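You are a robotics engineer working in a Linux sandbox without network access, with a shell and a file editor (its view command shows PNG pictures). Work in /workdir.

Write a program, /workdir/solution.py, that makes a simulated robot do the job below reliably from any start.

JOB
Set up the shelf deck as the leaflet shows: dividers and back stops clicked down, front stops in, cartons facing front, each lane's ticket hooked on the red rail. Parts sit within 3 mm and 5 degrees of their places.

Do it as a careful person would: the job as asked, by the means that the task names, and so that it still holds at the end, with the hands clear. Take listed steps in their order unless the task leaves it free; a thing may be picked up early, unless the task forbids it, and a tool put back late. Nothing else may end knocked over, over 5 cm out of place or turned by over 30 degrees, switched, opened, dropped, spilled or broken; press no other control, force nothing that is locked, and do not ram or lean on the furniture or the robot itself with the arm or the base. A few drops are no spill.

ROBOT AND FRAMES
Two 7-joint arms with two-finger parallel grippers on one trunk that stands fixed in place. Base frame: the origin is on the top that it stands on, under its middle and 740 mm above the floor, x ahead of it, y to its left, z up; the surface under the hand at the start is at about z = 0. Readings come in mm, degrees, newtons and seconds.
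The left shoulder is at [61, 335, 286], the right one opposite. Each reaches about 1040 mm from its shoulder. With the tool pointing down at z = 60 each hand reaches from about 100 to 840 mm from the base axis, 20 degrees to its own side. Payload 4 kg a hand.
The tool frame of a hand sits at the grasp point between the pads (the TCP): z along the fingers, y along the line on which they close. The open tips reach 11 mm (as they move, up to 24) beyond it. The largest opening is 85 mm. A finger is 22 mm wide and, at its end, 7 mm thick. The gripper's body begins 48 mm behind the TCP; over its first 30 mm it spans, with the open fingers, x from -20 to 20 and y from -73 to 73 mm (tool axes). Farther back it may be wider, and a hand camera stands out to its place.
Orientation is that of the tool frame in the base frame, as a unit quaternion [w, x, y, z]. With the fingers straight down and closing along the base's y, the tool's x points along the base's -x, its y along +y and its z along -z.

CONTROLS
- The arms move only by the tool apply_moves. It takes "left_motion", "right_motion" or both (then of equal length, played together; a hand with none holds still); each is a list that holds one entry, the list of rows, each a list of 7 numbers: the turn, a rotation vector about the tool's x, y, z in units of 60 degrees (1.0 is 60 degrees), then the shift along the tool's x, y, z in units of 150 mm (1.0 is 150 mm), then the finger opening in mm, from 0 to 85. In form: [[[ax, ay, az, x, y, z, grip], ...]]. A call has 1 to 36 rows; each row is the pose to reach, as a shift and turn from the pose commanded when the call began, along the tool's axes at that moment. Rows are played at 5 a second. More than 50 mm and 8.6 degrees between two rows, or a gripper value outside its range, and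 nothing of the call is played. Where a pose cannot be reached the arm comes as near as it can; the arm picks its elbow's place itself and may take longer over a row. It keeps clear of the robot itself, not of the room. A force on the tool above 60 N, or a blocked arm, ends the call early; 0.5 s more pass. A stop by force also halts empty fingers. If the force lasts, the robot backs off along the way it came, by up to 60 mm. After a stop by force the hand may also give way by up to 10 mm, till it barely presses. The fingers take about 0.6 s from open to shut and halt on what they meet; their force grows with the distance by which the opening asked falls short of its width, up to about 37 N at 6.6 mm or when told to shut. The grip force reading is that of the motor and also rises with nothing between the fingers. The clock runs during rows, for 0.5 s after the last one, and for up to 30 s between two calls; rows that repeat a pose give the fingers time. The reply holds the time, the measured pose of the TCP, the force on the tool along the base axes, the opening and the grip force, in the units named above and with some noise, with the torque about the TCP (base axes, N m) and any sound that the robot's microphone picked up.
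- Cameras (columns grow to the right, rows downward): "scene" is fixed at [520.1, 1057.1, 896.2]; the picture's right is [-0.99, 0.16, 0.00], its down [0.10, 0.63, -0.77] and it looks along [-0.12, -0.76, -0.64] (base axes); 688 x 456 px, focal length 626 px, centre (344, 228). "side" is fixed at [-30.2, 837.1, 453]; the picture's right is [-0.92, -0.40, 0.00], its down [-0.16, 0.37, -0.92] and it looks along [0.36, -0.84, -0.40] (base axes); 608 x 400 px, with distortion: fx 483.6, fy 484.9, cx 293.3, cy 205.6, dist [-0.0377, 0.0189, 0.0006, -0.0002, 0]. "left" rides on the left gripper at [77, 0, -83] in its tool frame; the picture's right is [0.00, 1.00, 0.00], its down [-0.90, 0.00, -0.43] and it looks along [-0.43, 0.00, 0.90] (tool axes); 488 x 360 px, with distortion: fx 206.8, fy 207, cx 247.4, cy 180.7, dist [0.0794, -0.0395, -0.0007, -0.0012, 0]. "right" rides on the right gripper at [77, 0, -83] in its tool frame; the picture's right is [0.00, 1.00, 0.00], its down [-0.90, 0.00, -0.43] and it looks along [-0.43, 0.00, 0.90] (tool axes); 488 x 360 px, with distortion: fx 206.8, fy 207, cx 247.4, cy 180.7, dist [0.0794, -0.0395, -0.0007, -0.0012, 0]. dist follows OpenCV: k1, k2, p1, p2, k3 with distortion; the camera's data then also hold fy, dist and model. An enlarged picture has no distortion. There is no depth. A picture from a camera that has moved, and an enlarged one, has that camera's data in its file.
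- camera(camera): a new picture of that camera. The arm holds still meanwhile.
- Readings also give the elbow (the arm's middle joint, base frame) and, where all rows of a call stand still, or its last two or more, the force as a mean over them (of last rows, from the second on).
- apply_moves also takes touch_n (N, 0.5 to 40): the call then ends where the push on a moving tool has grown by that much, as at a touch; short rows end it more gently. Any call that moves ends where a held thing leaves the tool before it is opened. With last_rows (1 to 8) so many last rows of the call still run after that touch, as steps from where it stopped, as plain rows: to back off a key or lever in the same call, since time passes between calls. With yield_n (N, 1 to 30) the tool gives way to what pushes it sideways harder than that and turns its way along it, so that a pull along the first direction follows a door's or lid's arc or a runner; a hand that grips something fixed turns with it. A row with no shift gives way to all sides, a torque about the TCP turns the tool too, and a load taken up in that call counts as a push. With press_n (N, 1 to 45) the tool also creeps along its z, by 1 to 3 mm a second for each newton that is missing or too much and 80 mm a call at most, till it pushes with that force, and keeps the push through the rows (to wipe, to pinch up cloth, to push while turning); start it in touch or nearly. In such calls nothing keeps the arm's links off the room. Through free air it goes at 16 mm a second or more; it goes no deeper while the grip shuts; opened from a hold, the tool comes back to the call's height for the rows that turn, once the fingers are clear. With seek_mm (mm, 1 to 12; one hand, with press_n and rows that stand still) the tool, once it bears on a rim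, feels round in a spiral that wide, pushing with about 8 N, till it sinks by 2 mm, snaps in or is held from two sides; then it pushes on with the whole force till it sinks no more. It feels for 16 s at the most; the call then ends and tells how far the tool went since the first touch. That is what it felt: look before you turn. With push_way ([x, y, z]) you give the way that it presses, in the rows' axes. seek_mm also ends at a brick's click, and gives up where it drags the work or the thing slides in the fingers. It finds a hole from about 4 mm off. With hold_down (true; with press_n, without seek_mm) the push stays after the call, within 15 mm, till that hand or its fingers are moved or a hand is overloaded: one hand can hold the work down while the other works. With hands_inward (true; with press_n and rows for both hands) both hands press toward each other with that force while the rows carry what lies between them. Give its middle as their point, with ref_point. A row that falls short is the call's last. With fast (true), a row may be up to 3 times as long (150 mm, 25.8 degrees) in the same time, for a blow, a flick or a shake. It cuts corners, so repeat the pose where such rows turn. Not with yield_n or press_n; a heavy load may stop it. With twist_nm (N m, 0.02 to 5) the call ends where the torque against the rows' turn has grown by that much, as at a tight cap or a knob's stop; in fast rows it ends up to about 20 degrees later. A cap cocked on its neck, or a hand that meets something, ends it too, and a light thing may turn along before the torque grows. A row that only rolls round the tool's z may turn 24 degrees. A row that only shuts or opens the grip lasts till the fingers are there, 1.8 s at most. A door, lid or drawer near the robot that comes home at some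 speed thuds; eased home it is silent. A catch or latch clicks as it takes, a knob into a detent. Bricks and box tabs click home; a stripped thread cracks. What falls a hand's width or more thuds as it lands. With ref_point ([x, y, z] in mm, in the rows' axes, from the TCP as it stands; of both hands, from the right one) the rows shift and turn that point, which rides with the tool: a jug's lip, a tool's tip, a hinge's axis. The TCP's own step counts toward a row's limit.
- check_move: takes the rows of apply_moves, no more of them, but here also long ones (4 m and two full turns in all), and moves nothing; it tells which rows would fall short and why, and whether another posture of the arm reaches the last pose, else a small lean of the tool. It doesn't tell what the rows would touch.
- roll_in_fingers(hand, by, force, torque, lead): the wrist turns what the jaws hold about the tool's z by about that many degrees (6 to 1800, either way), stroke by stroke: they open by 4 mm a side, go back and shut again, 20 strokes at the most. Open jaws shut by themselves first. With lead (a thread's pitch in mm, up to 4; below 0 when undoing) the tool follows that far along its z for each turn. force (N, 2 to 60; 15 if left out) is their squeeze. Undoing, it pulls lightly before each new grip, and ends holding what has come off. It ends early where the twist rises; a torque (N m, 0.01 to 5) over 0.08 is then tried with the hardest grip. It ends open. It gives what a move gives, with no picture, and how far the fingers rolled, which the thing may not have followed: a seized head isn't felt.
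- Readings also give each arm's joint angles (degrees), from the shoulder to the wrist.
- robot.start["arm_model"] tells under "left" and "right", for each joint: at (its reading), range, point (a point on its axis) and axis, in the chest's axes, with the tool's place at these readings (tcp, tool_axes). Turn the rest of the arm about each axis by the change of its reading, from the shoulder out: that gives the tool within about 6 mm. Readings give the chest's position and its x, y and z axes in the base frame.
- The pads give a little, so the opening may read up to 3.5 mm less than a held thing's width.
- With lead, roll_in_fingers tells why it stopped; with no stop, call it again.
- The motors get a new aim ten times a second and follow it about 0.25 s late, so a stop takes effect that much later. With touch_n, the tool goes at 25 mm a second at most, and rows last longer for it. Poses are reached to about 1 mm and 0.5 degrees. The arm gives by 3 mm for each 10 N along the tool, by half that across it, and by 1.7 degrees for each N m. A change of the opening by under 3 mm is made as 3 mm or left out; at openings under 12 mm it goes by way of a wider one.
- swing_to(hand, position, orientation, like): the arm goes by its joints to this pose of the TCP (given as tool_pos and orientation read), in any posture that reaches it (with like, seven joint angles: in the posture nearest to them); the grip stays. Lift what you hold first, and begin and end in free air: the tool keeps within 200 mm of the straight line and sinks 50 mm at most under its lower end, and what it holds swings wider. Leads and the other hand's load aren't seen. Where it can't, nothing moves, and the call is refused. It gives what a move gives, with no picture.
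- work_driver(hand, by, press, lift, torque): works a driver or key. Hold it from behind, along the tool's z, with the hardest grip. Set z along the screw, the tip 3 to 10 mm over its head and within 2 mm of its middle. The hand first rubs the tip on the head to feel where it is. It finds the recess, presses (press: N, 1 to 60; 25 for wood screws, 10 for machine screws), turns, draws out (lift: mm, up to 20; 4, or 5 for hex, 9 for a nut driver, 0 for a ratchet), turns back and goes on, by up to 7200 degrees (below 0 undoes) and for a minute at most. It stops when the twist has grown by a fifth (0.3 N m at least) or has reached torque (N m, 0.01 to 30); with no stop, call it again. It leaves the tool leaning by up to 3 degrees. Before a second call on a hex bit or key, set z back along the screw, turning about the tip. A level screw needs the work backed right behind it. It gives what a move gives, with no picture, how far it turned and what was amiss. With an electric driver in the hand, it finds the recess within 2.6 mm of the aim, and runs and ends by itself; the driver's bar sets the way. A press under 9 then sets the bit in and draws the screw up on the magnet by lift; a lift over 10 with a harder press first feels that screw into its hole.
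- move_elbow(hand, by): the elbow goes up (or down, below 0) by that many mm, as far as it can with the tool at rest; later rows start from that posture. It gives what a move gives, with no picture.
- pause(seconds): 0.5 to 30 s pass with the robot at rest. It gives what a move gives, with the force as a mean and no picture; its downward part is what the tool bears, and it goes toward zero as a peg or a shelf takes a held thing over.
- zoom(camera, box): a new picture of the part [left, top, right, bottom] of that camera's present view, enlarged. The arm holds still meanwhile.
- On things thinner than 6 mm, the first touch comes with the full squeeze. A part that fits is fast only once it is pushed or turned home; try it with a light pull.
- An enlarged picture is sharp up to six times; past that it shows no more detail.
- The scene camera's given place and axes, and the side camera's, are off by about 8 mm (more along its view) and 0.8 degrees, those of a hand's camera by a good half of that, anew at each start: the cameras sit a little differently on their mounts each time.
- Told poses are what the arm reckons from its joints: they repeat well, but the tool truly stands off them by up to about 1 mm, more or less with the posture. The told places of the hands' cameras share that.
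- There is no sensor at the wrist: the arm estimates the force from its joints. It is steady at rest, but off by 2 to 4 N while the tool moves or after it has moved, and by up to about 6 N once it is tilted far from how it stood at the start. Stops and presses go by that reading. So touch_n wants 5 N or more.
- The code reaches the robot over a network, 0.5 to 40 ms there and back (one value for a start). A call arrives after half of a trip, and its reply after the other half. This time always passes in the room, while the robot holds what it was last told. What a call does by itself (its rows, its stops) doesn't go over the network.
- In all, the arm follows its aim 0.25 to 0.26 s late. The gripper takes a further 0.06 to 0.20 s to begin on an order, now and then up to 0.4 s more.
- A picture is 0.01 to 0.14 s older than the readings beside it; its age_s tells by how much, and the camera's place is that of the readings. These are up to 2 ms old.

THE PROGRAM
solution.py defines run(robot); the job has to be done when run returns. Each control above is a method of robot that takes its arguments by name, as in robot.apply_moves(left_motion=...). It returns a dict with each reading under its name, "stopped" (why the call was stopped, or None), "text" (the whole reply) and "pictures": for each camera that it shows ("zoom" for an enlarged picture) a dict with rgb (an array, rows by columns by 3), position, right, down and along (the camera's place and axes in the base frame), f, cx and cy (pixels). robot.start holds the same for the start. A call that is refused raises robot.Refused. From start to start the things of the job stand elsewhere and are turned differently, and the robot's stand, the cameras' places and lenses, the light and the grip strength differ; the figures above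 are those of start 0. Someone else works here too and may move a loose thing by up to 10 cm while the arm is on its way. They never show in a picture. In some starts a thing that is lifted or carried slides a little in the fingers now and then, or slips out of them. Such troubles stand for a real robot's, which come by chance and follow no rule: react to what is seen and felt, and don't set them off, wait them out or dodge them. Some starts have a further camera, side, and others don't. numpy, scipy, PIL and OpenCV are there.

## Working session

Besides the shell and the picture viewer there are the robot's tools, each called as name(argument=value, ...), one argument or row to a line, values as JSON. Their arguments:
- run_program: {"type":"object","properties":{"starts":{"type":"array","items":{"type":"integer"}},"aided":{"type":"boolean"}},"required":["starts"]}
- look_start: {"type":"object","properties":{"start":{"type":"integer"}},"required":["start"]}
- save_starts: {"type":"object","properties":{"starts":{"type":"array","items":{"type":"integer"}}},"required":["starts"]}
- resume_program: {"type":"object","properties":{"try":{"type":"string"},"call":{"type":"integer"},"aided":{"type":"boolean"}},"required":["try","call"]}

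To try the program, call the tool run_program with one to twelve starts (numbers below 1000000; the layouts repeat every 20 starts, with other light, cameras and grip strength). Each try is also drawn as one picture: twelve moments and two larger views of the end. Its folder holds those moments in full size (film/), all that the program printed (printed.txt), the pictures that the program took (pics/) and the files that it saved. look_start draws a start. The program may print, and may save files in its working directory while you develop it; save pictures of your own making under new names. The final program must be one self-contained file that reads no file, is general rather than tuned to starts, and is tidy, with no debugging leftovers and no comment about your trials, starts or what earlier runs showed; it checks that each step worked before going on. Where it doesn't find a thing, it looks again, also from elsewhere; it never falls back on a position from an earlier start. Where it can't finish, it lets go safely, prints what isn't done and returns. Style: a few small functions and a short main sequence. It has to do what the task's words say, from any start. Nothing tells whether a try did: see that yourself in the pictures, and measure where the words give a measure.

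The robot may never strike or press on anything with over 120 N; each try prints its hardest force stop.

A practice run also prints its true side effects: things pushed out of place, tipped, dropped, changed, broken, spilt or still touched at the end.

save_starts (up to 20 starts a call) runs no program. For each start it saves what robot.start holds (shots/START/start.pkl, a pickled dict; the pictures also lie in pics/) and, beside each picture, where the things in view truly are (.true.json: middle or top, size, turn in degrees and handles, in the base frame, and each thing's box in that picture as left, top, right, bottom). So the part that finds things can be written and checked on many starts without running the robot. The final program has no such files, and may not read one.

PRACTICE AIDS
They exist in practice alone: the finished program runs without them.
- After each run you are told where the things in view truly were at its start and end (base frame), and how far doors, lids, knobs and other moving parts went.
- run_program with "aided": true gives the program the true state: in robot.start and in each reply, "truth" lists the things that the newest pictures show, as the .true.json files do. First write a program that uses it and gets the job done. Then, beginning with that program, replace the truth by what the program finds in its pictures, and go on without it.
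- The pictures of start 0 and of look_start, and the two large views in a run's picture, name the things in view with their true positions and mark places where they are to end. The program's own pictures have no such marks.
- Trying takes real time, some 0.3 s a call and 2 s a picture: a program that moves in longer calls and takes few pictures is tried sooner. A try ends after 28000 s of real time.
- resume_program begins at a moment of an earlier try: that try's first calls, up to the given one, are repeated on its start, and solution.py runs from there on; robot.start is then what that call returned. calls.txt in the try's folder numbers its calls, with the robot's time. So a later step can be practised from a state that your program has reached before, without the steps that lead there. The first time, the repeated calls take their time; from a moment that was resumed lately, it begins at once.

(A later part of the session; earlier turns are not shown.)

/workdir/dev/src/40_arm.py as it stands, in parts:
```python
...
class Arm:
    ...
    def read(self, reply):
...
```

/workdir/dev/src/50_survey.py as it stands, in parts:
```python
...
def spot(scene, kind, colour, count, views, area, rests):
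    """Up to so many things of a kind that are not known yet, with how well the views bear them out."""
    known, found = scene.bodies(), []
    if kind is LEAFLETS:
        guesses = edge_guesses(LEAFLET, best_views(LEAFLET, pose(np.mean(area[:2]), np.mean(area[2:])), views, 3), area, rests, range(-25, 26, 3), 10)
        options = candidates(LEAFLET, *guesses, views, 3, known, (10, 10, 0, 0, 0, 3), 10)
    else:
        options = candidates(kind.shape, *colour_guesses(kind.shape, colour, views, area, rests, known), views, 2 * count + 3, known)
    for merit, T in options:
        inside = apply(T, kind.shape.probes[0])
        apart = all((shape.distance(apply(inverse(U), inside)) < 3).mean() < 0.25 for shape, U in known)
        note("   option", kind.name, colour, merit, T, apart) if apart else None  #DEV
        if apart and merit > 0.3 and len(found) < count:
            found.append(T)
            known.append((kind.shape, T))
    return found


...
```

View /workdir/view/a.png

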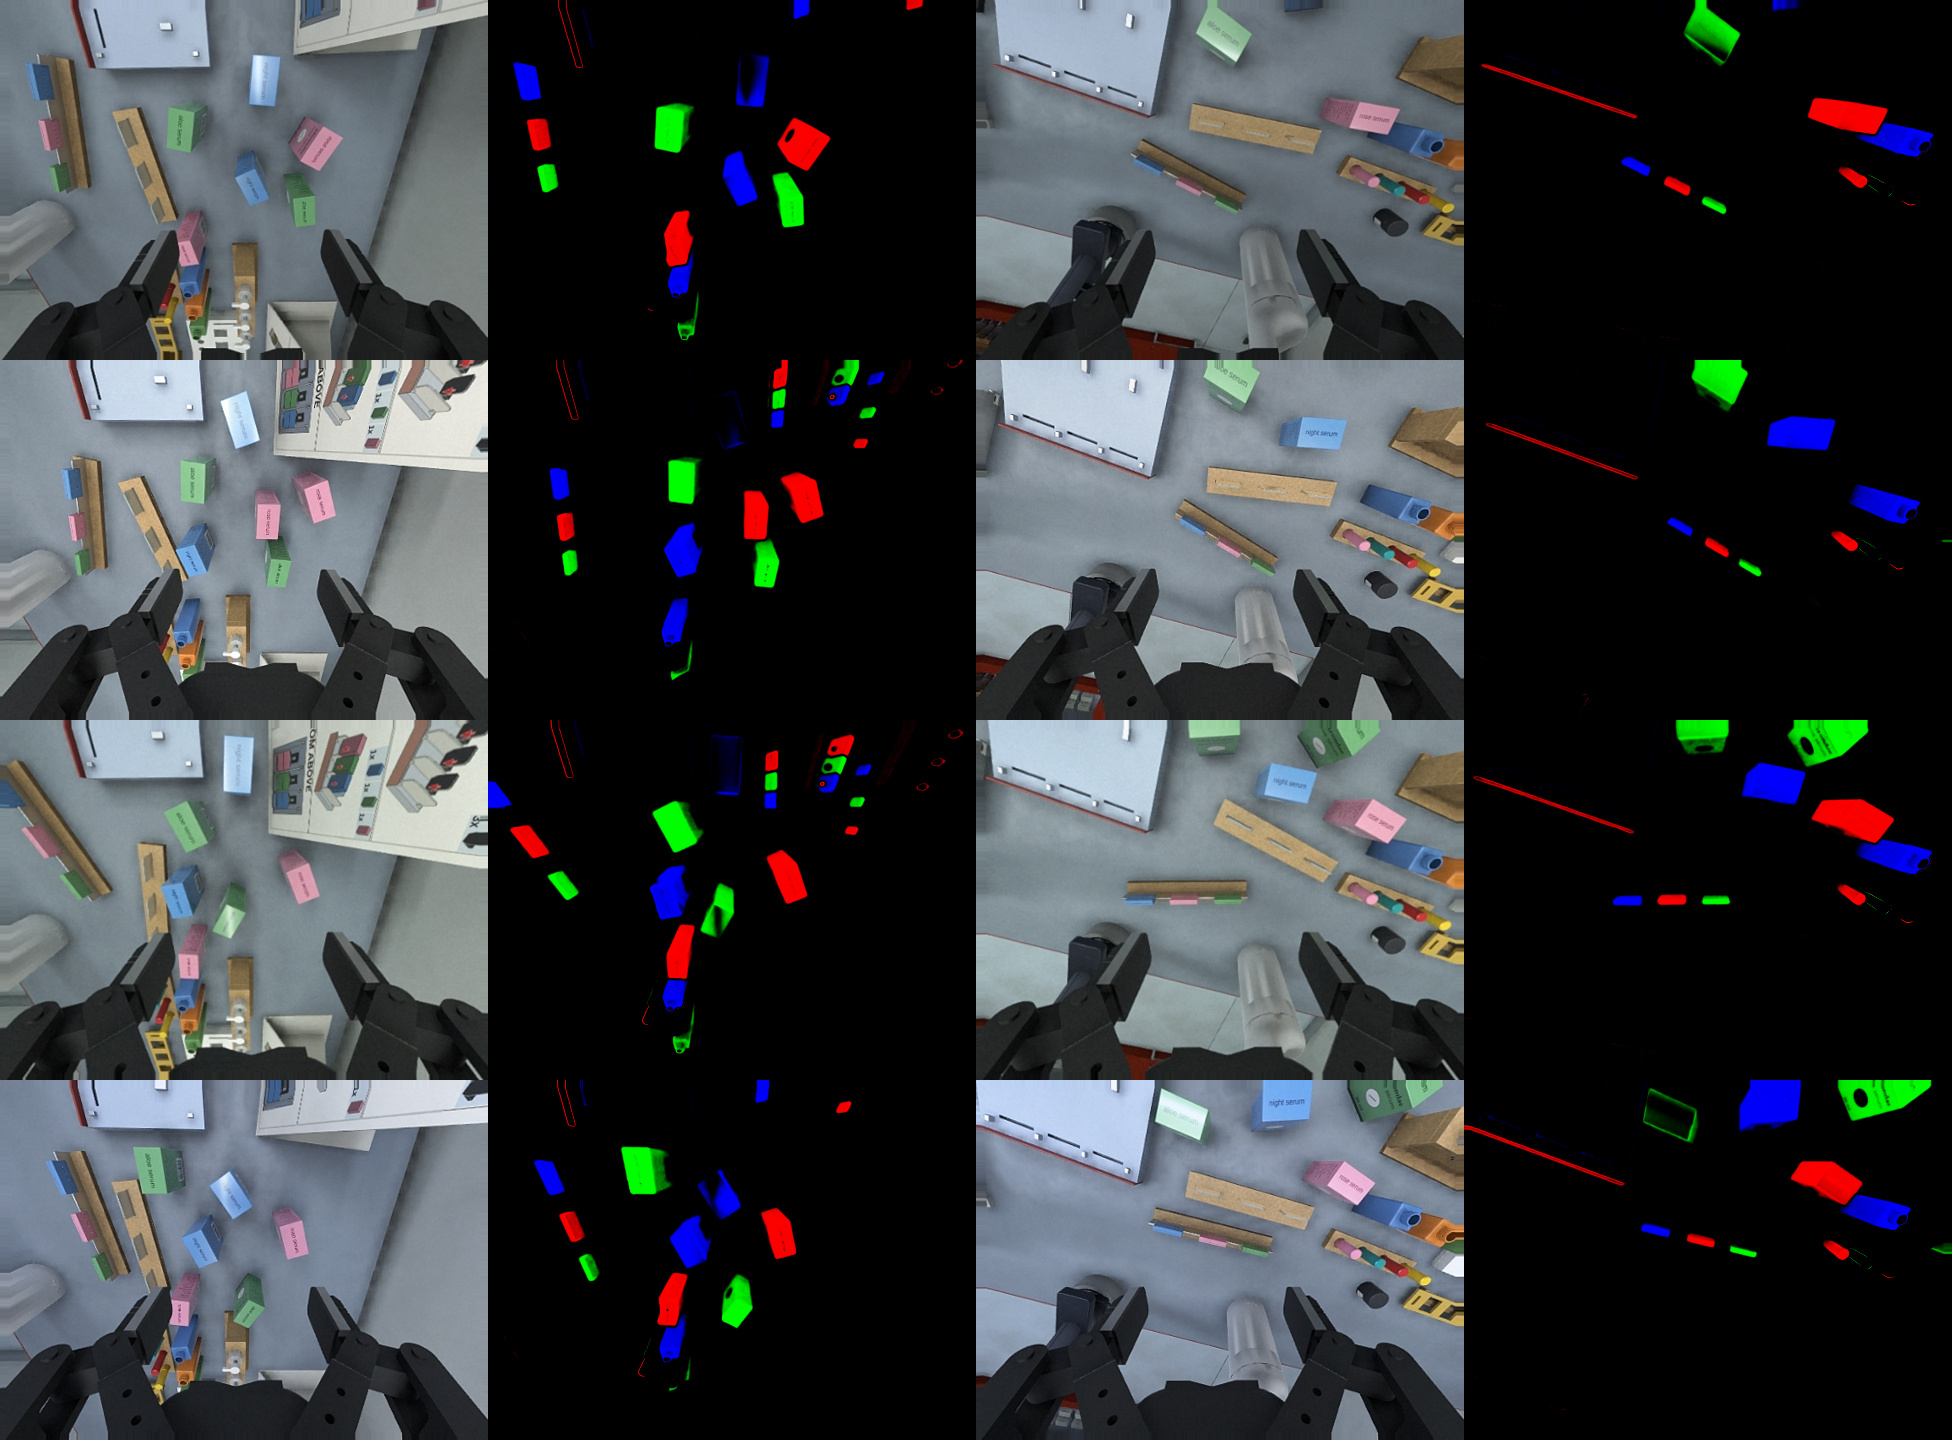

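```bash
cd /workdir; python3 - <<'E'
p='dev/src/50_survey.py'; s=open(p).read()
s=s.replace("inside)) < 3).mean() < 0.25 for","inside)) < 3 * (shape is kind.shape)).mean() < 0.25 for")
open(p,'w').write(s)
E
(python3 dev/t12.py -v 0 2 4 5 > view/o1.txt &  python3 dev/t12.py -v 6 7 8 9 10 > view/o2.txt; wait); cat view/o1.txt view/o2.txt | grep -E "^[0-9]|FAIL|LOOK|ticket|print" | cut -c1-250 | grep -v "print carton" ; cat view/o?.txt | grep "print carton" | awk '{printf "%s/%s ", $(NF-1), $NF}'
```

```text
   option rack of the tickets wood 0.4 [ 203.3 -211.5    0.   164.3    0.     0. ] True
   option ticket pink 0.61 [ 199.5 -210.3   20.   -13.1    0.     0. ] True
   option ticket green 0.66 [ 181.7 -286.3   20.   -13.4    0.     0. ] True
   option ticket blue 0.61 [ 216.8 -134.5   20.   166.9    0.     0. ] True
   print ticket pink [ 199.5 -210.3   20.   -13.1    0.     0. ] 0.0 -0.41
   print ticket green [ 181.7 -286.3   20.   -13.4    0.     0. ] 0.0 -0.67
   print ticket blue [ 216.8 -134.5   20.   166.9    0.     0. ] -0.36 0.0
0  ca0.1/1 ca0.4/1 ca0.7/0 ca0.5/-0 ca0.4/-0 ca0.9/1 di1.5/-0 di0.5/-0 di0.3/-0 di0.3/1 fr0.4/0 fr0.9/0 fr0.6/0 ti0.5/-0 ti0.7/-0 ti0.5/-0 19.7 ('pink', 'green', 'blue')
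   option rack of the tickets wood 0.53 [ 174.5 -135.     0.   168.6    0.     0. ] True
   option ticket pink 0.56 [ 174.5 -134.8   20.   -10.6    0.     0. ] True
   option ticket green 0.65 [ 159.4 -211.3   20.   -10.9    0.     0. ] True
   option ticket green 0.14 [ 144.7 -216.9   20.   155.4    0.     0. ] True
   option ticket blue 0.64 [189.9 -58.8  20.  -11.8   0.    0. ] True
   print ticket pink [ 174.5 -134.8   20.   -10.6    0.     0. ] 0.0 -0.55
   print ticket green [ 159.4 -211.3   20.   -10.9    0.     0. ] 0.0 -0.65
   print ticket blue [189.9 -58.8  20.  -11.8   0.    0. ] 0.0 -1.16
2  ca1.1/-0 ca0.5/1 ca1.2/0 ca0.8/1 ca1.0/0 ca0.5/-1 di0.8/0 di1.2/0 di0.4/-0 di0.7/0 fr1.1/-0 fr1.4/-0 fr1.2/-0 ti1.4/0 ti1.8/0 ti1.2/-1 19.3 ('pink', 'green', 'blue')
   option rack of the tickets wood 0.49 [ 197.6 -196.5    0.   165.9    0.     0. ] True
   option ticket pink 0.6 [ 197.7 -196.1   20.   -14.5    0.     0. ] True
   option ticket green 0.6 [ 178.8 -272.1   20.   -13.9    0.     0. ] True
   option ticket blue 0.58 [ 216.4 -120.5   20.   -14.5    0.     0. ] True
   option ticket blue 0.16 [ 202.6 -110.2   20.   131.7    0.     0. ] True
   print ticket pink [ 197.7 -196.1   20.   -14.5    0.     0. ] 0.0 -0.63
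   print ticket green [ 178.8 -272.1   20.   -13.9    0.     0. ] 0.0 -0.75
   print ticket blue [ 216.4 -120.5   20.   -14.5    0.     0. ] 0.0 -0.88
4  ca0.6/1 ca0.9/0 ca0.4/0 ca0.6/-1 ca0.5/0 ca0.5/0 di1.1/0 di0.7/-0 di2.0/0 di1.3/-2 fr0.8/0 fr1.1/0 fr0.8/0 ti0.6/-0 ti1.3/0 ti0.6/-1 18.4 ('pink', 'green', 'blue')
   option rack of the tickets wood 0.47 [ 178.6 -129.2    0.  -159.2    0.     0. ] True
   option ticket pink 0.59 [ 178.1 -129.8   20.    20.8    0.     0. ] True
   option ticket pink 0.31 [ 185.1 -117.7   20.    18.1    0.     0. ] True
   option ticket pink 0.22 [ 192.1 -135.1   20.  -152.9    0.     0. ] True
   option ticket green 0.65 [ 205.2 -203.    20.    20.     0.     0. ] True
   option ticket green 0.15 [ 193.9 -217.    20.  -159.3    0.     0. ] True
   option ticket green 0.11 [ 188.9 -207.1   20.   170.7    0.     0. ] True
   option ticket blue 0.64 [151.6 -56.8  20.   20.4   0.    0. ] True
   print ticket pink [ 178.1 -129.8   20.    20.8    0.     0. ] 0.0 -0.76
   print ticket green [ 205.2 -203.    20.    20.     0.     0. ] 0.0 -1.94
   print ticket blue [151.6 -56.8  20.   20.4   0.    0. ] 0.0 -1.15
5  ca1.2/1 ca0.5/0 ca0.5/1 ca0.2/-1 ca0.4/0 ca0.3/-1 di0.2/1 di0.5/-0 di0.5/0 di0.1/-0 fr0.4/-0 fr0.5/-0 fr0.3/-0 ti0.2/1 ti0.1/0 ti0.6/0 20.0 ('pink', 'green', 'blue')
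   option rack of the tickets wood 0.36 [158.9 -76.5   0.   28.    0.    0. ] True
   option ticket pink 0.57 [147.6 -75.6  20.   28.7   0.    0. ] True
   option ticket pink 0.29 [150.4 -58.6  20.   18.7   0.    0. ] True
   option ticket pink 0.28 [ 162.   -79.5   20.  -144.1    0.     0. ] True
   option ticket green 0.56 [ 184.9 -144.    20.    29.3    0.     0. ] True
   option ticket blue 0.59 [111.1  -7.1  20.   27.6   0.    0. ] True
   option ticket blue 0.36 [118.8   2.8  20.   27.8   0.    0. ] True
   option ticket blue 0.33 [122.6  -3.6  20.   27.2   0.    0. ] True
   option ticket blue 0.33 [122.6  -3.6  20.   27.2   0.    0. ] True
   option ticket blue 0.22 [  98.6  -22.    20.  -141.7    0.     0. ] True
   print ticket pink [147.6 -75.6  20.   28.7   0.    0. ] 0.0 -1.44
   print ticket green [ 184.9 -144.    20.    29.3    0.     0. ] 0.0 -1.19
   print ticket blue [111.1  -7.1  20.   27.6   0.    0. ] 0.0 -0.67
6  ca1.6/0 ca1.4/0 ca1.5/0 ca1.3/1 ca1.2/1 ca1.4/1 di0.4/0 di0.8/-0 di0.9/-0 di0.3/0 fr2.1/-0 fr1.8/-0 fr2.0/-0 ti0.8/-0 ti1.6/0 ti1.2/-1 20.1 ('pink', 'green', 'blue')
   option rack of the tickets wood 0.39 [136.2  13.2   0.    4.6   0.    0. ] True
   option ticket pink 0.59 [127.4  11.7  20.    4.5   0.    0. ] True
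   option ticket pink 0.27 [116.1  -2.2  20.  177.    0.    0. ] True
   option ticket pink 0.19 [113.6  26.4  20.   -0.9   0.    0. ] True
   option ticket green 0.67 [133.2 -65.8  20.    4.1   0.    0. ] True
   option ticket blue 0.57 [ 121.5   89.7   20.  -176.     0.     0. ] True
   print ticket pink [127.4  11.7  20.    4.5   0.    0. ] 0.0 -0.84
   print ticket green [133.2 -65.8  20.    4.1   0.    0. ] 0.0 -1.07
   print ticket blue [ 121.5   89.7   20.  -176.     0.     0. ] -0.74 0.0
7  ca0.5/0 ca1.2/-1 ca0.8/0 ca0.9/-0 ca0.9/0 ca0.1/0 di0.2/-0 di0.7/-0 di0.9/-0 di1.1/-0 fr1.1/-0 fr0.9/-0 fr0.8/-0 ti0.4/1 ti0.8/0 ti0.5/0 19.1 ('pink', 'green', 'blue')
   option rack of the tickets wood 0.54 [ 225.7 -190.6    0.  -173.9    0.     0. ] True
   option ticket pink 0.57 [ 225.9 -190.4   20.     6.2    0.     0. ] True
   option ticket pink 0.13 [ 208.2 -181.2   20.    36.8    0.     0. ] True
   option ticket green 0.66 [ 234.3 -268.1   20.     5.6    0.     0. ] True
   option ticket blue 0.61 [ 217.7 -112.8   20.     6.     0.     0. ] True
   print ticket pink [ 225.9 -190.4   20.     6.2    0.     0. ] 0.0 -0.54
   print ticket green [ 234.3 -268.1   20.     5.6    0.     0. ] 0.0 -0.94
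   print ticket blue [ 217.7 -112.8   20.     6.     0.     0. ] 0.0 -1.08
8  ca1.4/0 ca1.4/1 ca1.0/1 ca1.9/-0 ca1.9/-1 ca2.0/-1 di1.1/0 di1.5/0 di0.8/-0 di1.0/-0 fr2.8/0 fr2.4/0 fr2.1/0 ti1.5/0 ti2.1/-0 ti1.9/-0 18.7 ('pink', 'green', 'blue')
   option rack of the tickets wood 0.45 [ 195.7 -142.     0.  -160.9    0.     0. ] True
   option ticket pink 0.64 [ 194.8 -142.4   20.    19.6    0.     0. ] True
   option ticket green 0.7 [ 221.1 -215.6   20.    19.4    0.     0. ] True
   option ticket green 0.12 [ 202.4 -205.1   20.    28.9    0.     0. ] True
   option ticket blue 0.65 [168.2 -69.4  20.   19.5   0.    0. ] True
   option ticket blue 0.26 [ 183.3  -78.7   20.  -152.9    0.     0. ] True
   print ticket pink [ 194.8 -142.4   20.    19.6    0.     0. ] 0.0 -1.11
   print ticket green [ 221.1 -215.6   20.    19.4    0.     0. ] 0.0 -1.49
   print ticket blue [168.2 -69.4  20.   19.5   0.    0. ] 0.0 -2.0
9  ca1.1/0 ca0.3/0 ca1.2/0 ca0.4/-0 ca0.7/-1 ca1.2/-0 di1.1/1 di0.7/-0 di1.1/1 di2.1/2 fr0.7/-0 fr0.9/-0 fr0.5/-0 ti0.9/-0 ti1.1/-1 ti1.2/-0 20.2 ('pink', 'green', 'blue')
   option rack of the tickets wood 0.54 [ 187.3 -224.2    0.  -161.4    0.     0. ] True
   option ticket pink 0.57 [ 187.5 -224.2   20.    18.5    0.     0. ] True
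   option ticket pink 0.25 [ 198.3 -218.4   20.  -151.3    0.     0. ] True
   option ticket green 0.67 [ 212.4 -297.9   20.    18.8    0.     0. ] True
   option ticket blue 0.66 [ 162.6 -150.2   20.    18.2    0.     0. ] True
   option ticket blue 0.29 [ 174.3 -147.9   20.  -152.5    0.     0. ] True
   option ticket blue 0.25 [ 175.1 -156.    20.    15.3    0.     0. ] True
   print ticket pink [ 187.5 -224.2   20.    18.5    0.     0. ] 0.0 -0.7
   print ticket green [ 212.4 -297.9   20.    18.8    0.     0. ] 0.0 -1.48
   print ticket blue [ 162.6 -150.2   20.    18.2    0.     0. ] 0.0 -1.14
10  ca0.4/0 ca0.0/-0 ca1.0/-0 ca0.6/-0 ca0.5/-0 ca0.6/0 di0.7/-0 di1.6/-1 di1.3/-0 di0.9/-0 fr0.7/-0 fr0.3/-0 fr0.2/-0 ti0.4/-0 ti0.3/-0 ti0.5/-1 19.7 ('pink', 'green', 'blue')
0.84/-0.22 1.02/-0.3 0.9/-0.26 -0.24/0.82 -0.14/0.18 0.83/-0.24 -0.08/0.08 0.97/-0.16 0.65/-0.18 0.83/-0.2 -0.09/0.38 1.56/-0.52 1.14/-0.26 -0.09/-0.01 0.45/-0.1 0.13/-0.15 0.79/-0.27 0.32/-0.12 -0.3/0.88 -0.06/0.15 1.28/-0.23 0.29/-0.13 -0.09/0.1 1.07/-0.27 1.33/-0.26 0.82/-0.36 0.67/-0.4 1.17/-0.32 1.1/-0.53 0.95/-0.68 -0.19/0.4 0.86/-0.23 -0.22/0.79 -0.04/0.02 0.44/-0.08 -0.15/0.57 -0.08/0.14 0.73/-0.23 -0.12/0.35 1.28/-0.4 0.56/-0.16 0.08/-0.06 -0.14/0.26 -0.28/0.66 0.26/-0.05 0.99/-0.49 1.03/-0.41 -0.17/0.37 1.14/-0.38 -0.06/0.16 0.59/-0.18 -0.31/0.91 -0.17/0.54 1.22/-0.41 /workdir/dev/src/50_survey.py:88: UserWarning: Gimbal lock detected. Setting third angle to zero since it is not possible to uniquely determine all angles.
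  note("   option", kind.name, colour, merit, T, apart) if apart else None  #DEV
/workdir/dev/src/50_survey.py:88: UserWarning: Gimbal lock detected. Setting third angle to zero since it is not possible to uniquely determine all angles.
  note("   option", kind.name, colour, merit, T, apart) if apart else None  #DEV
```

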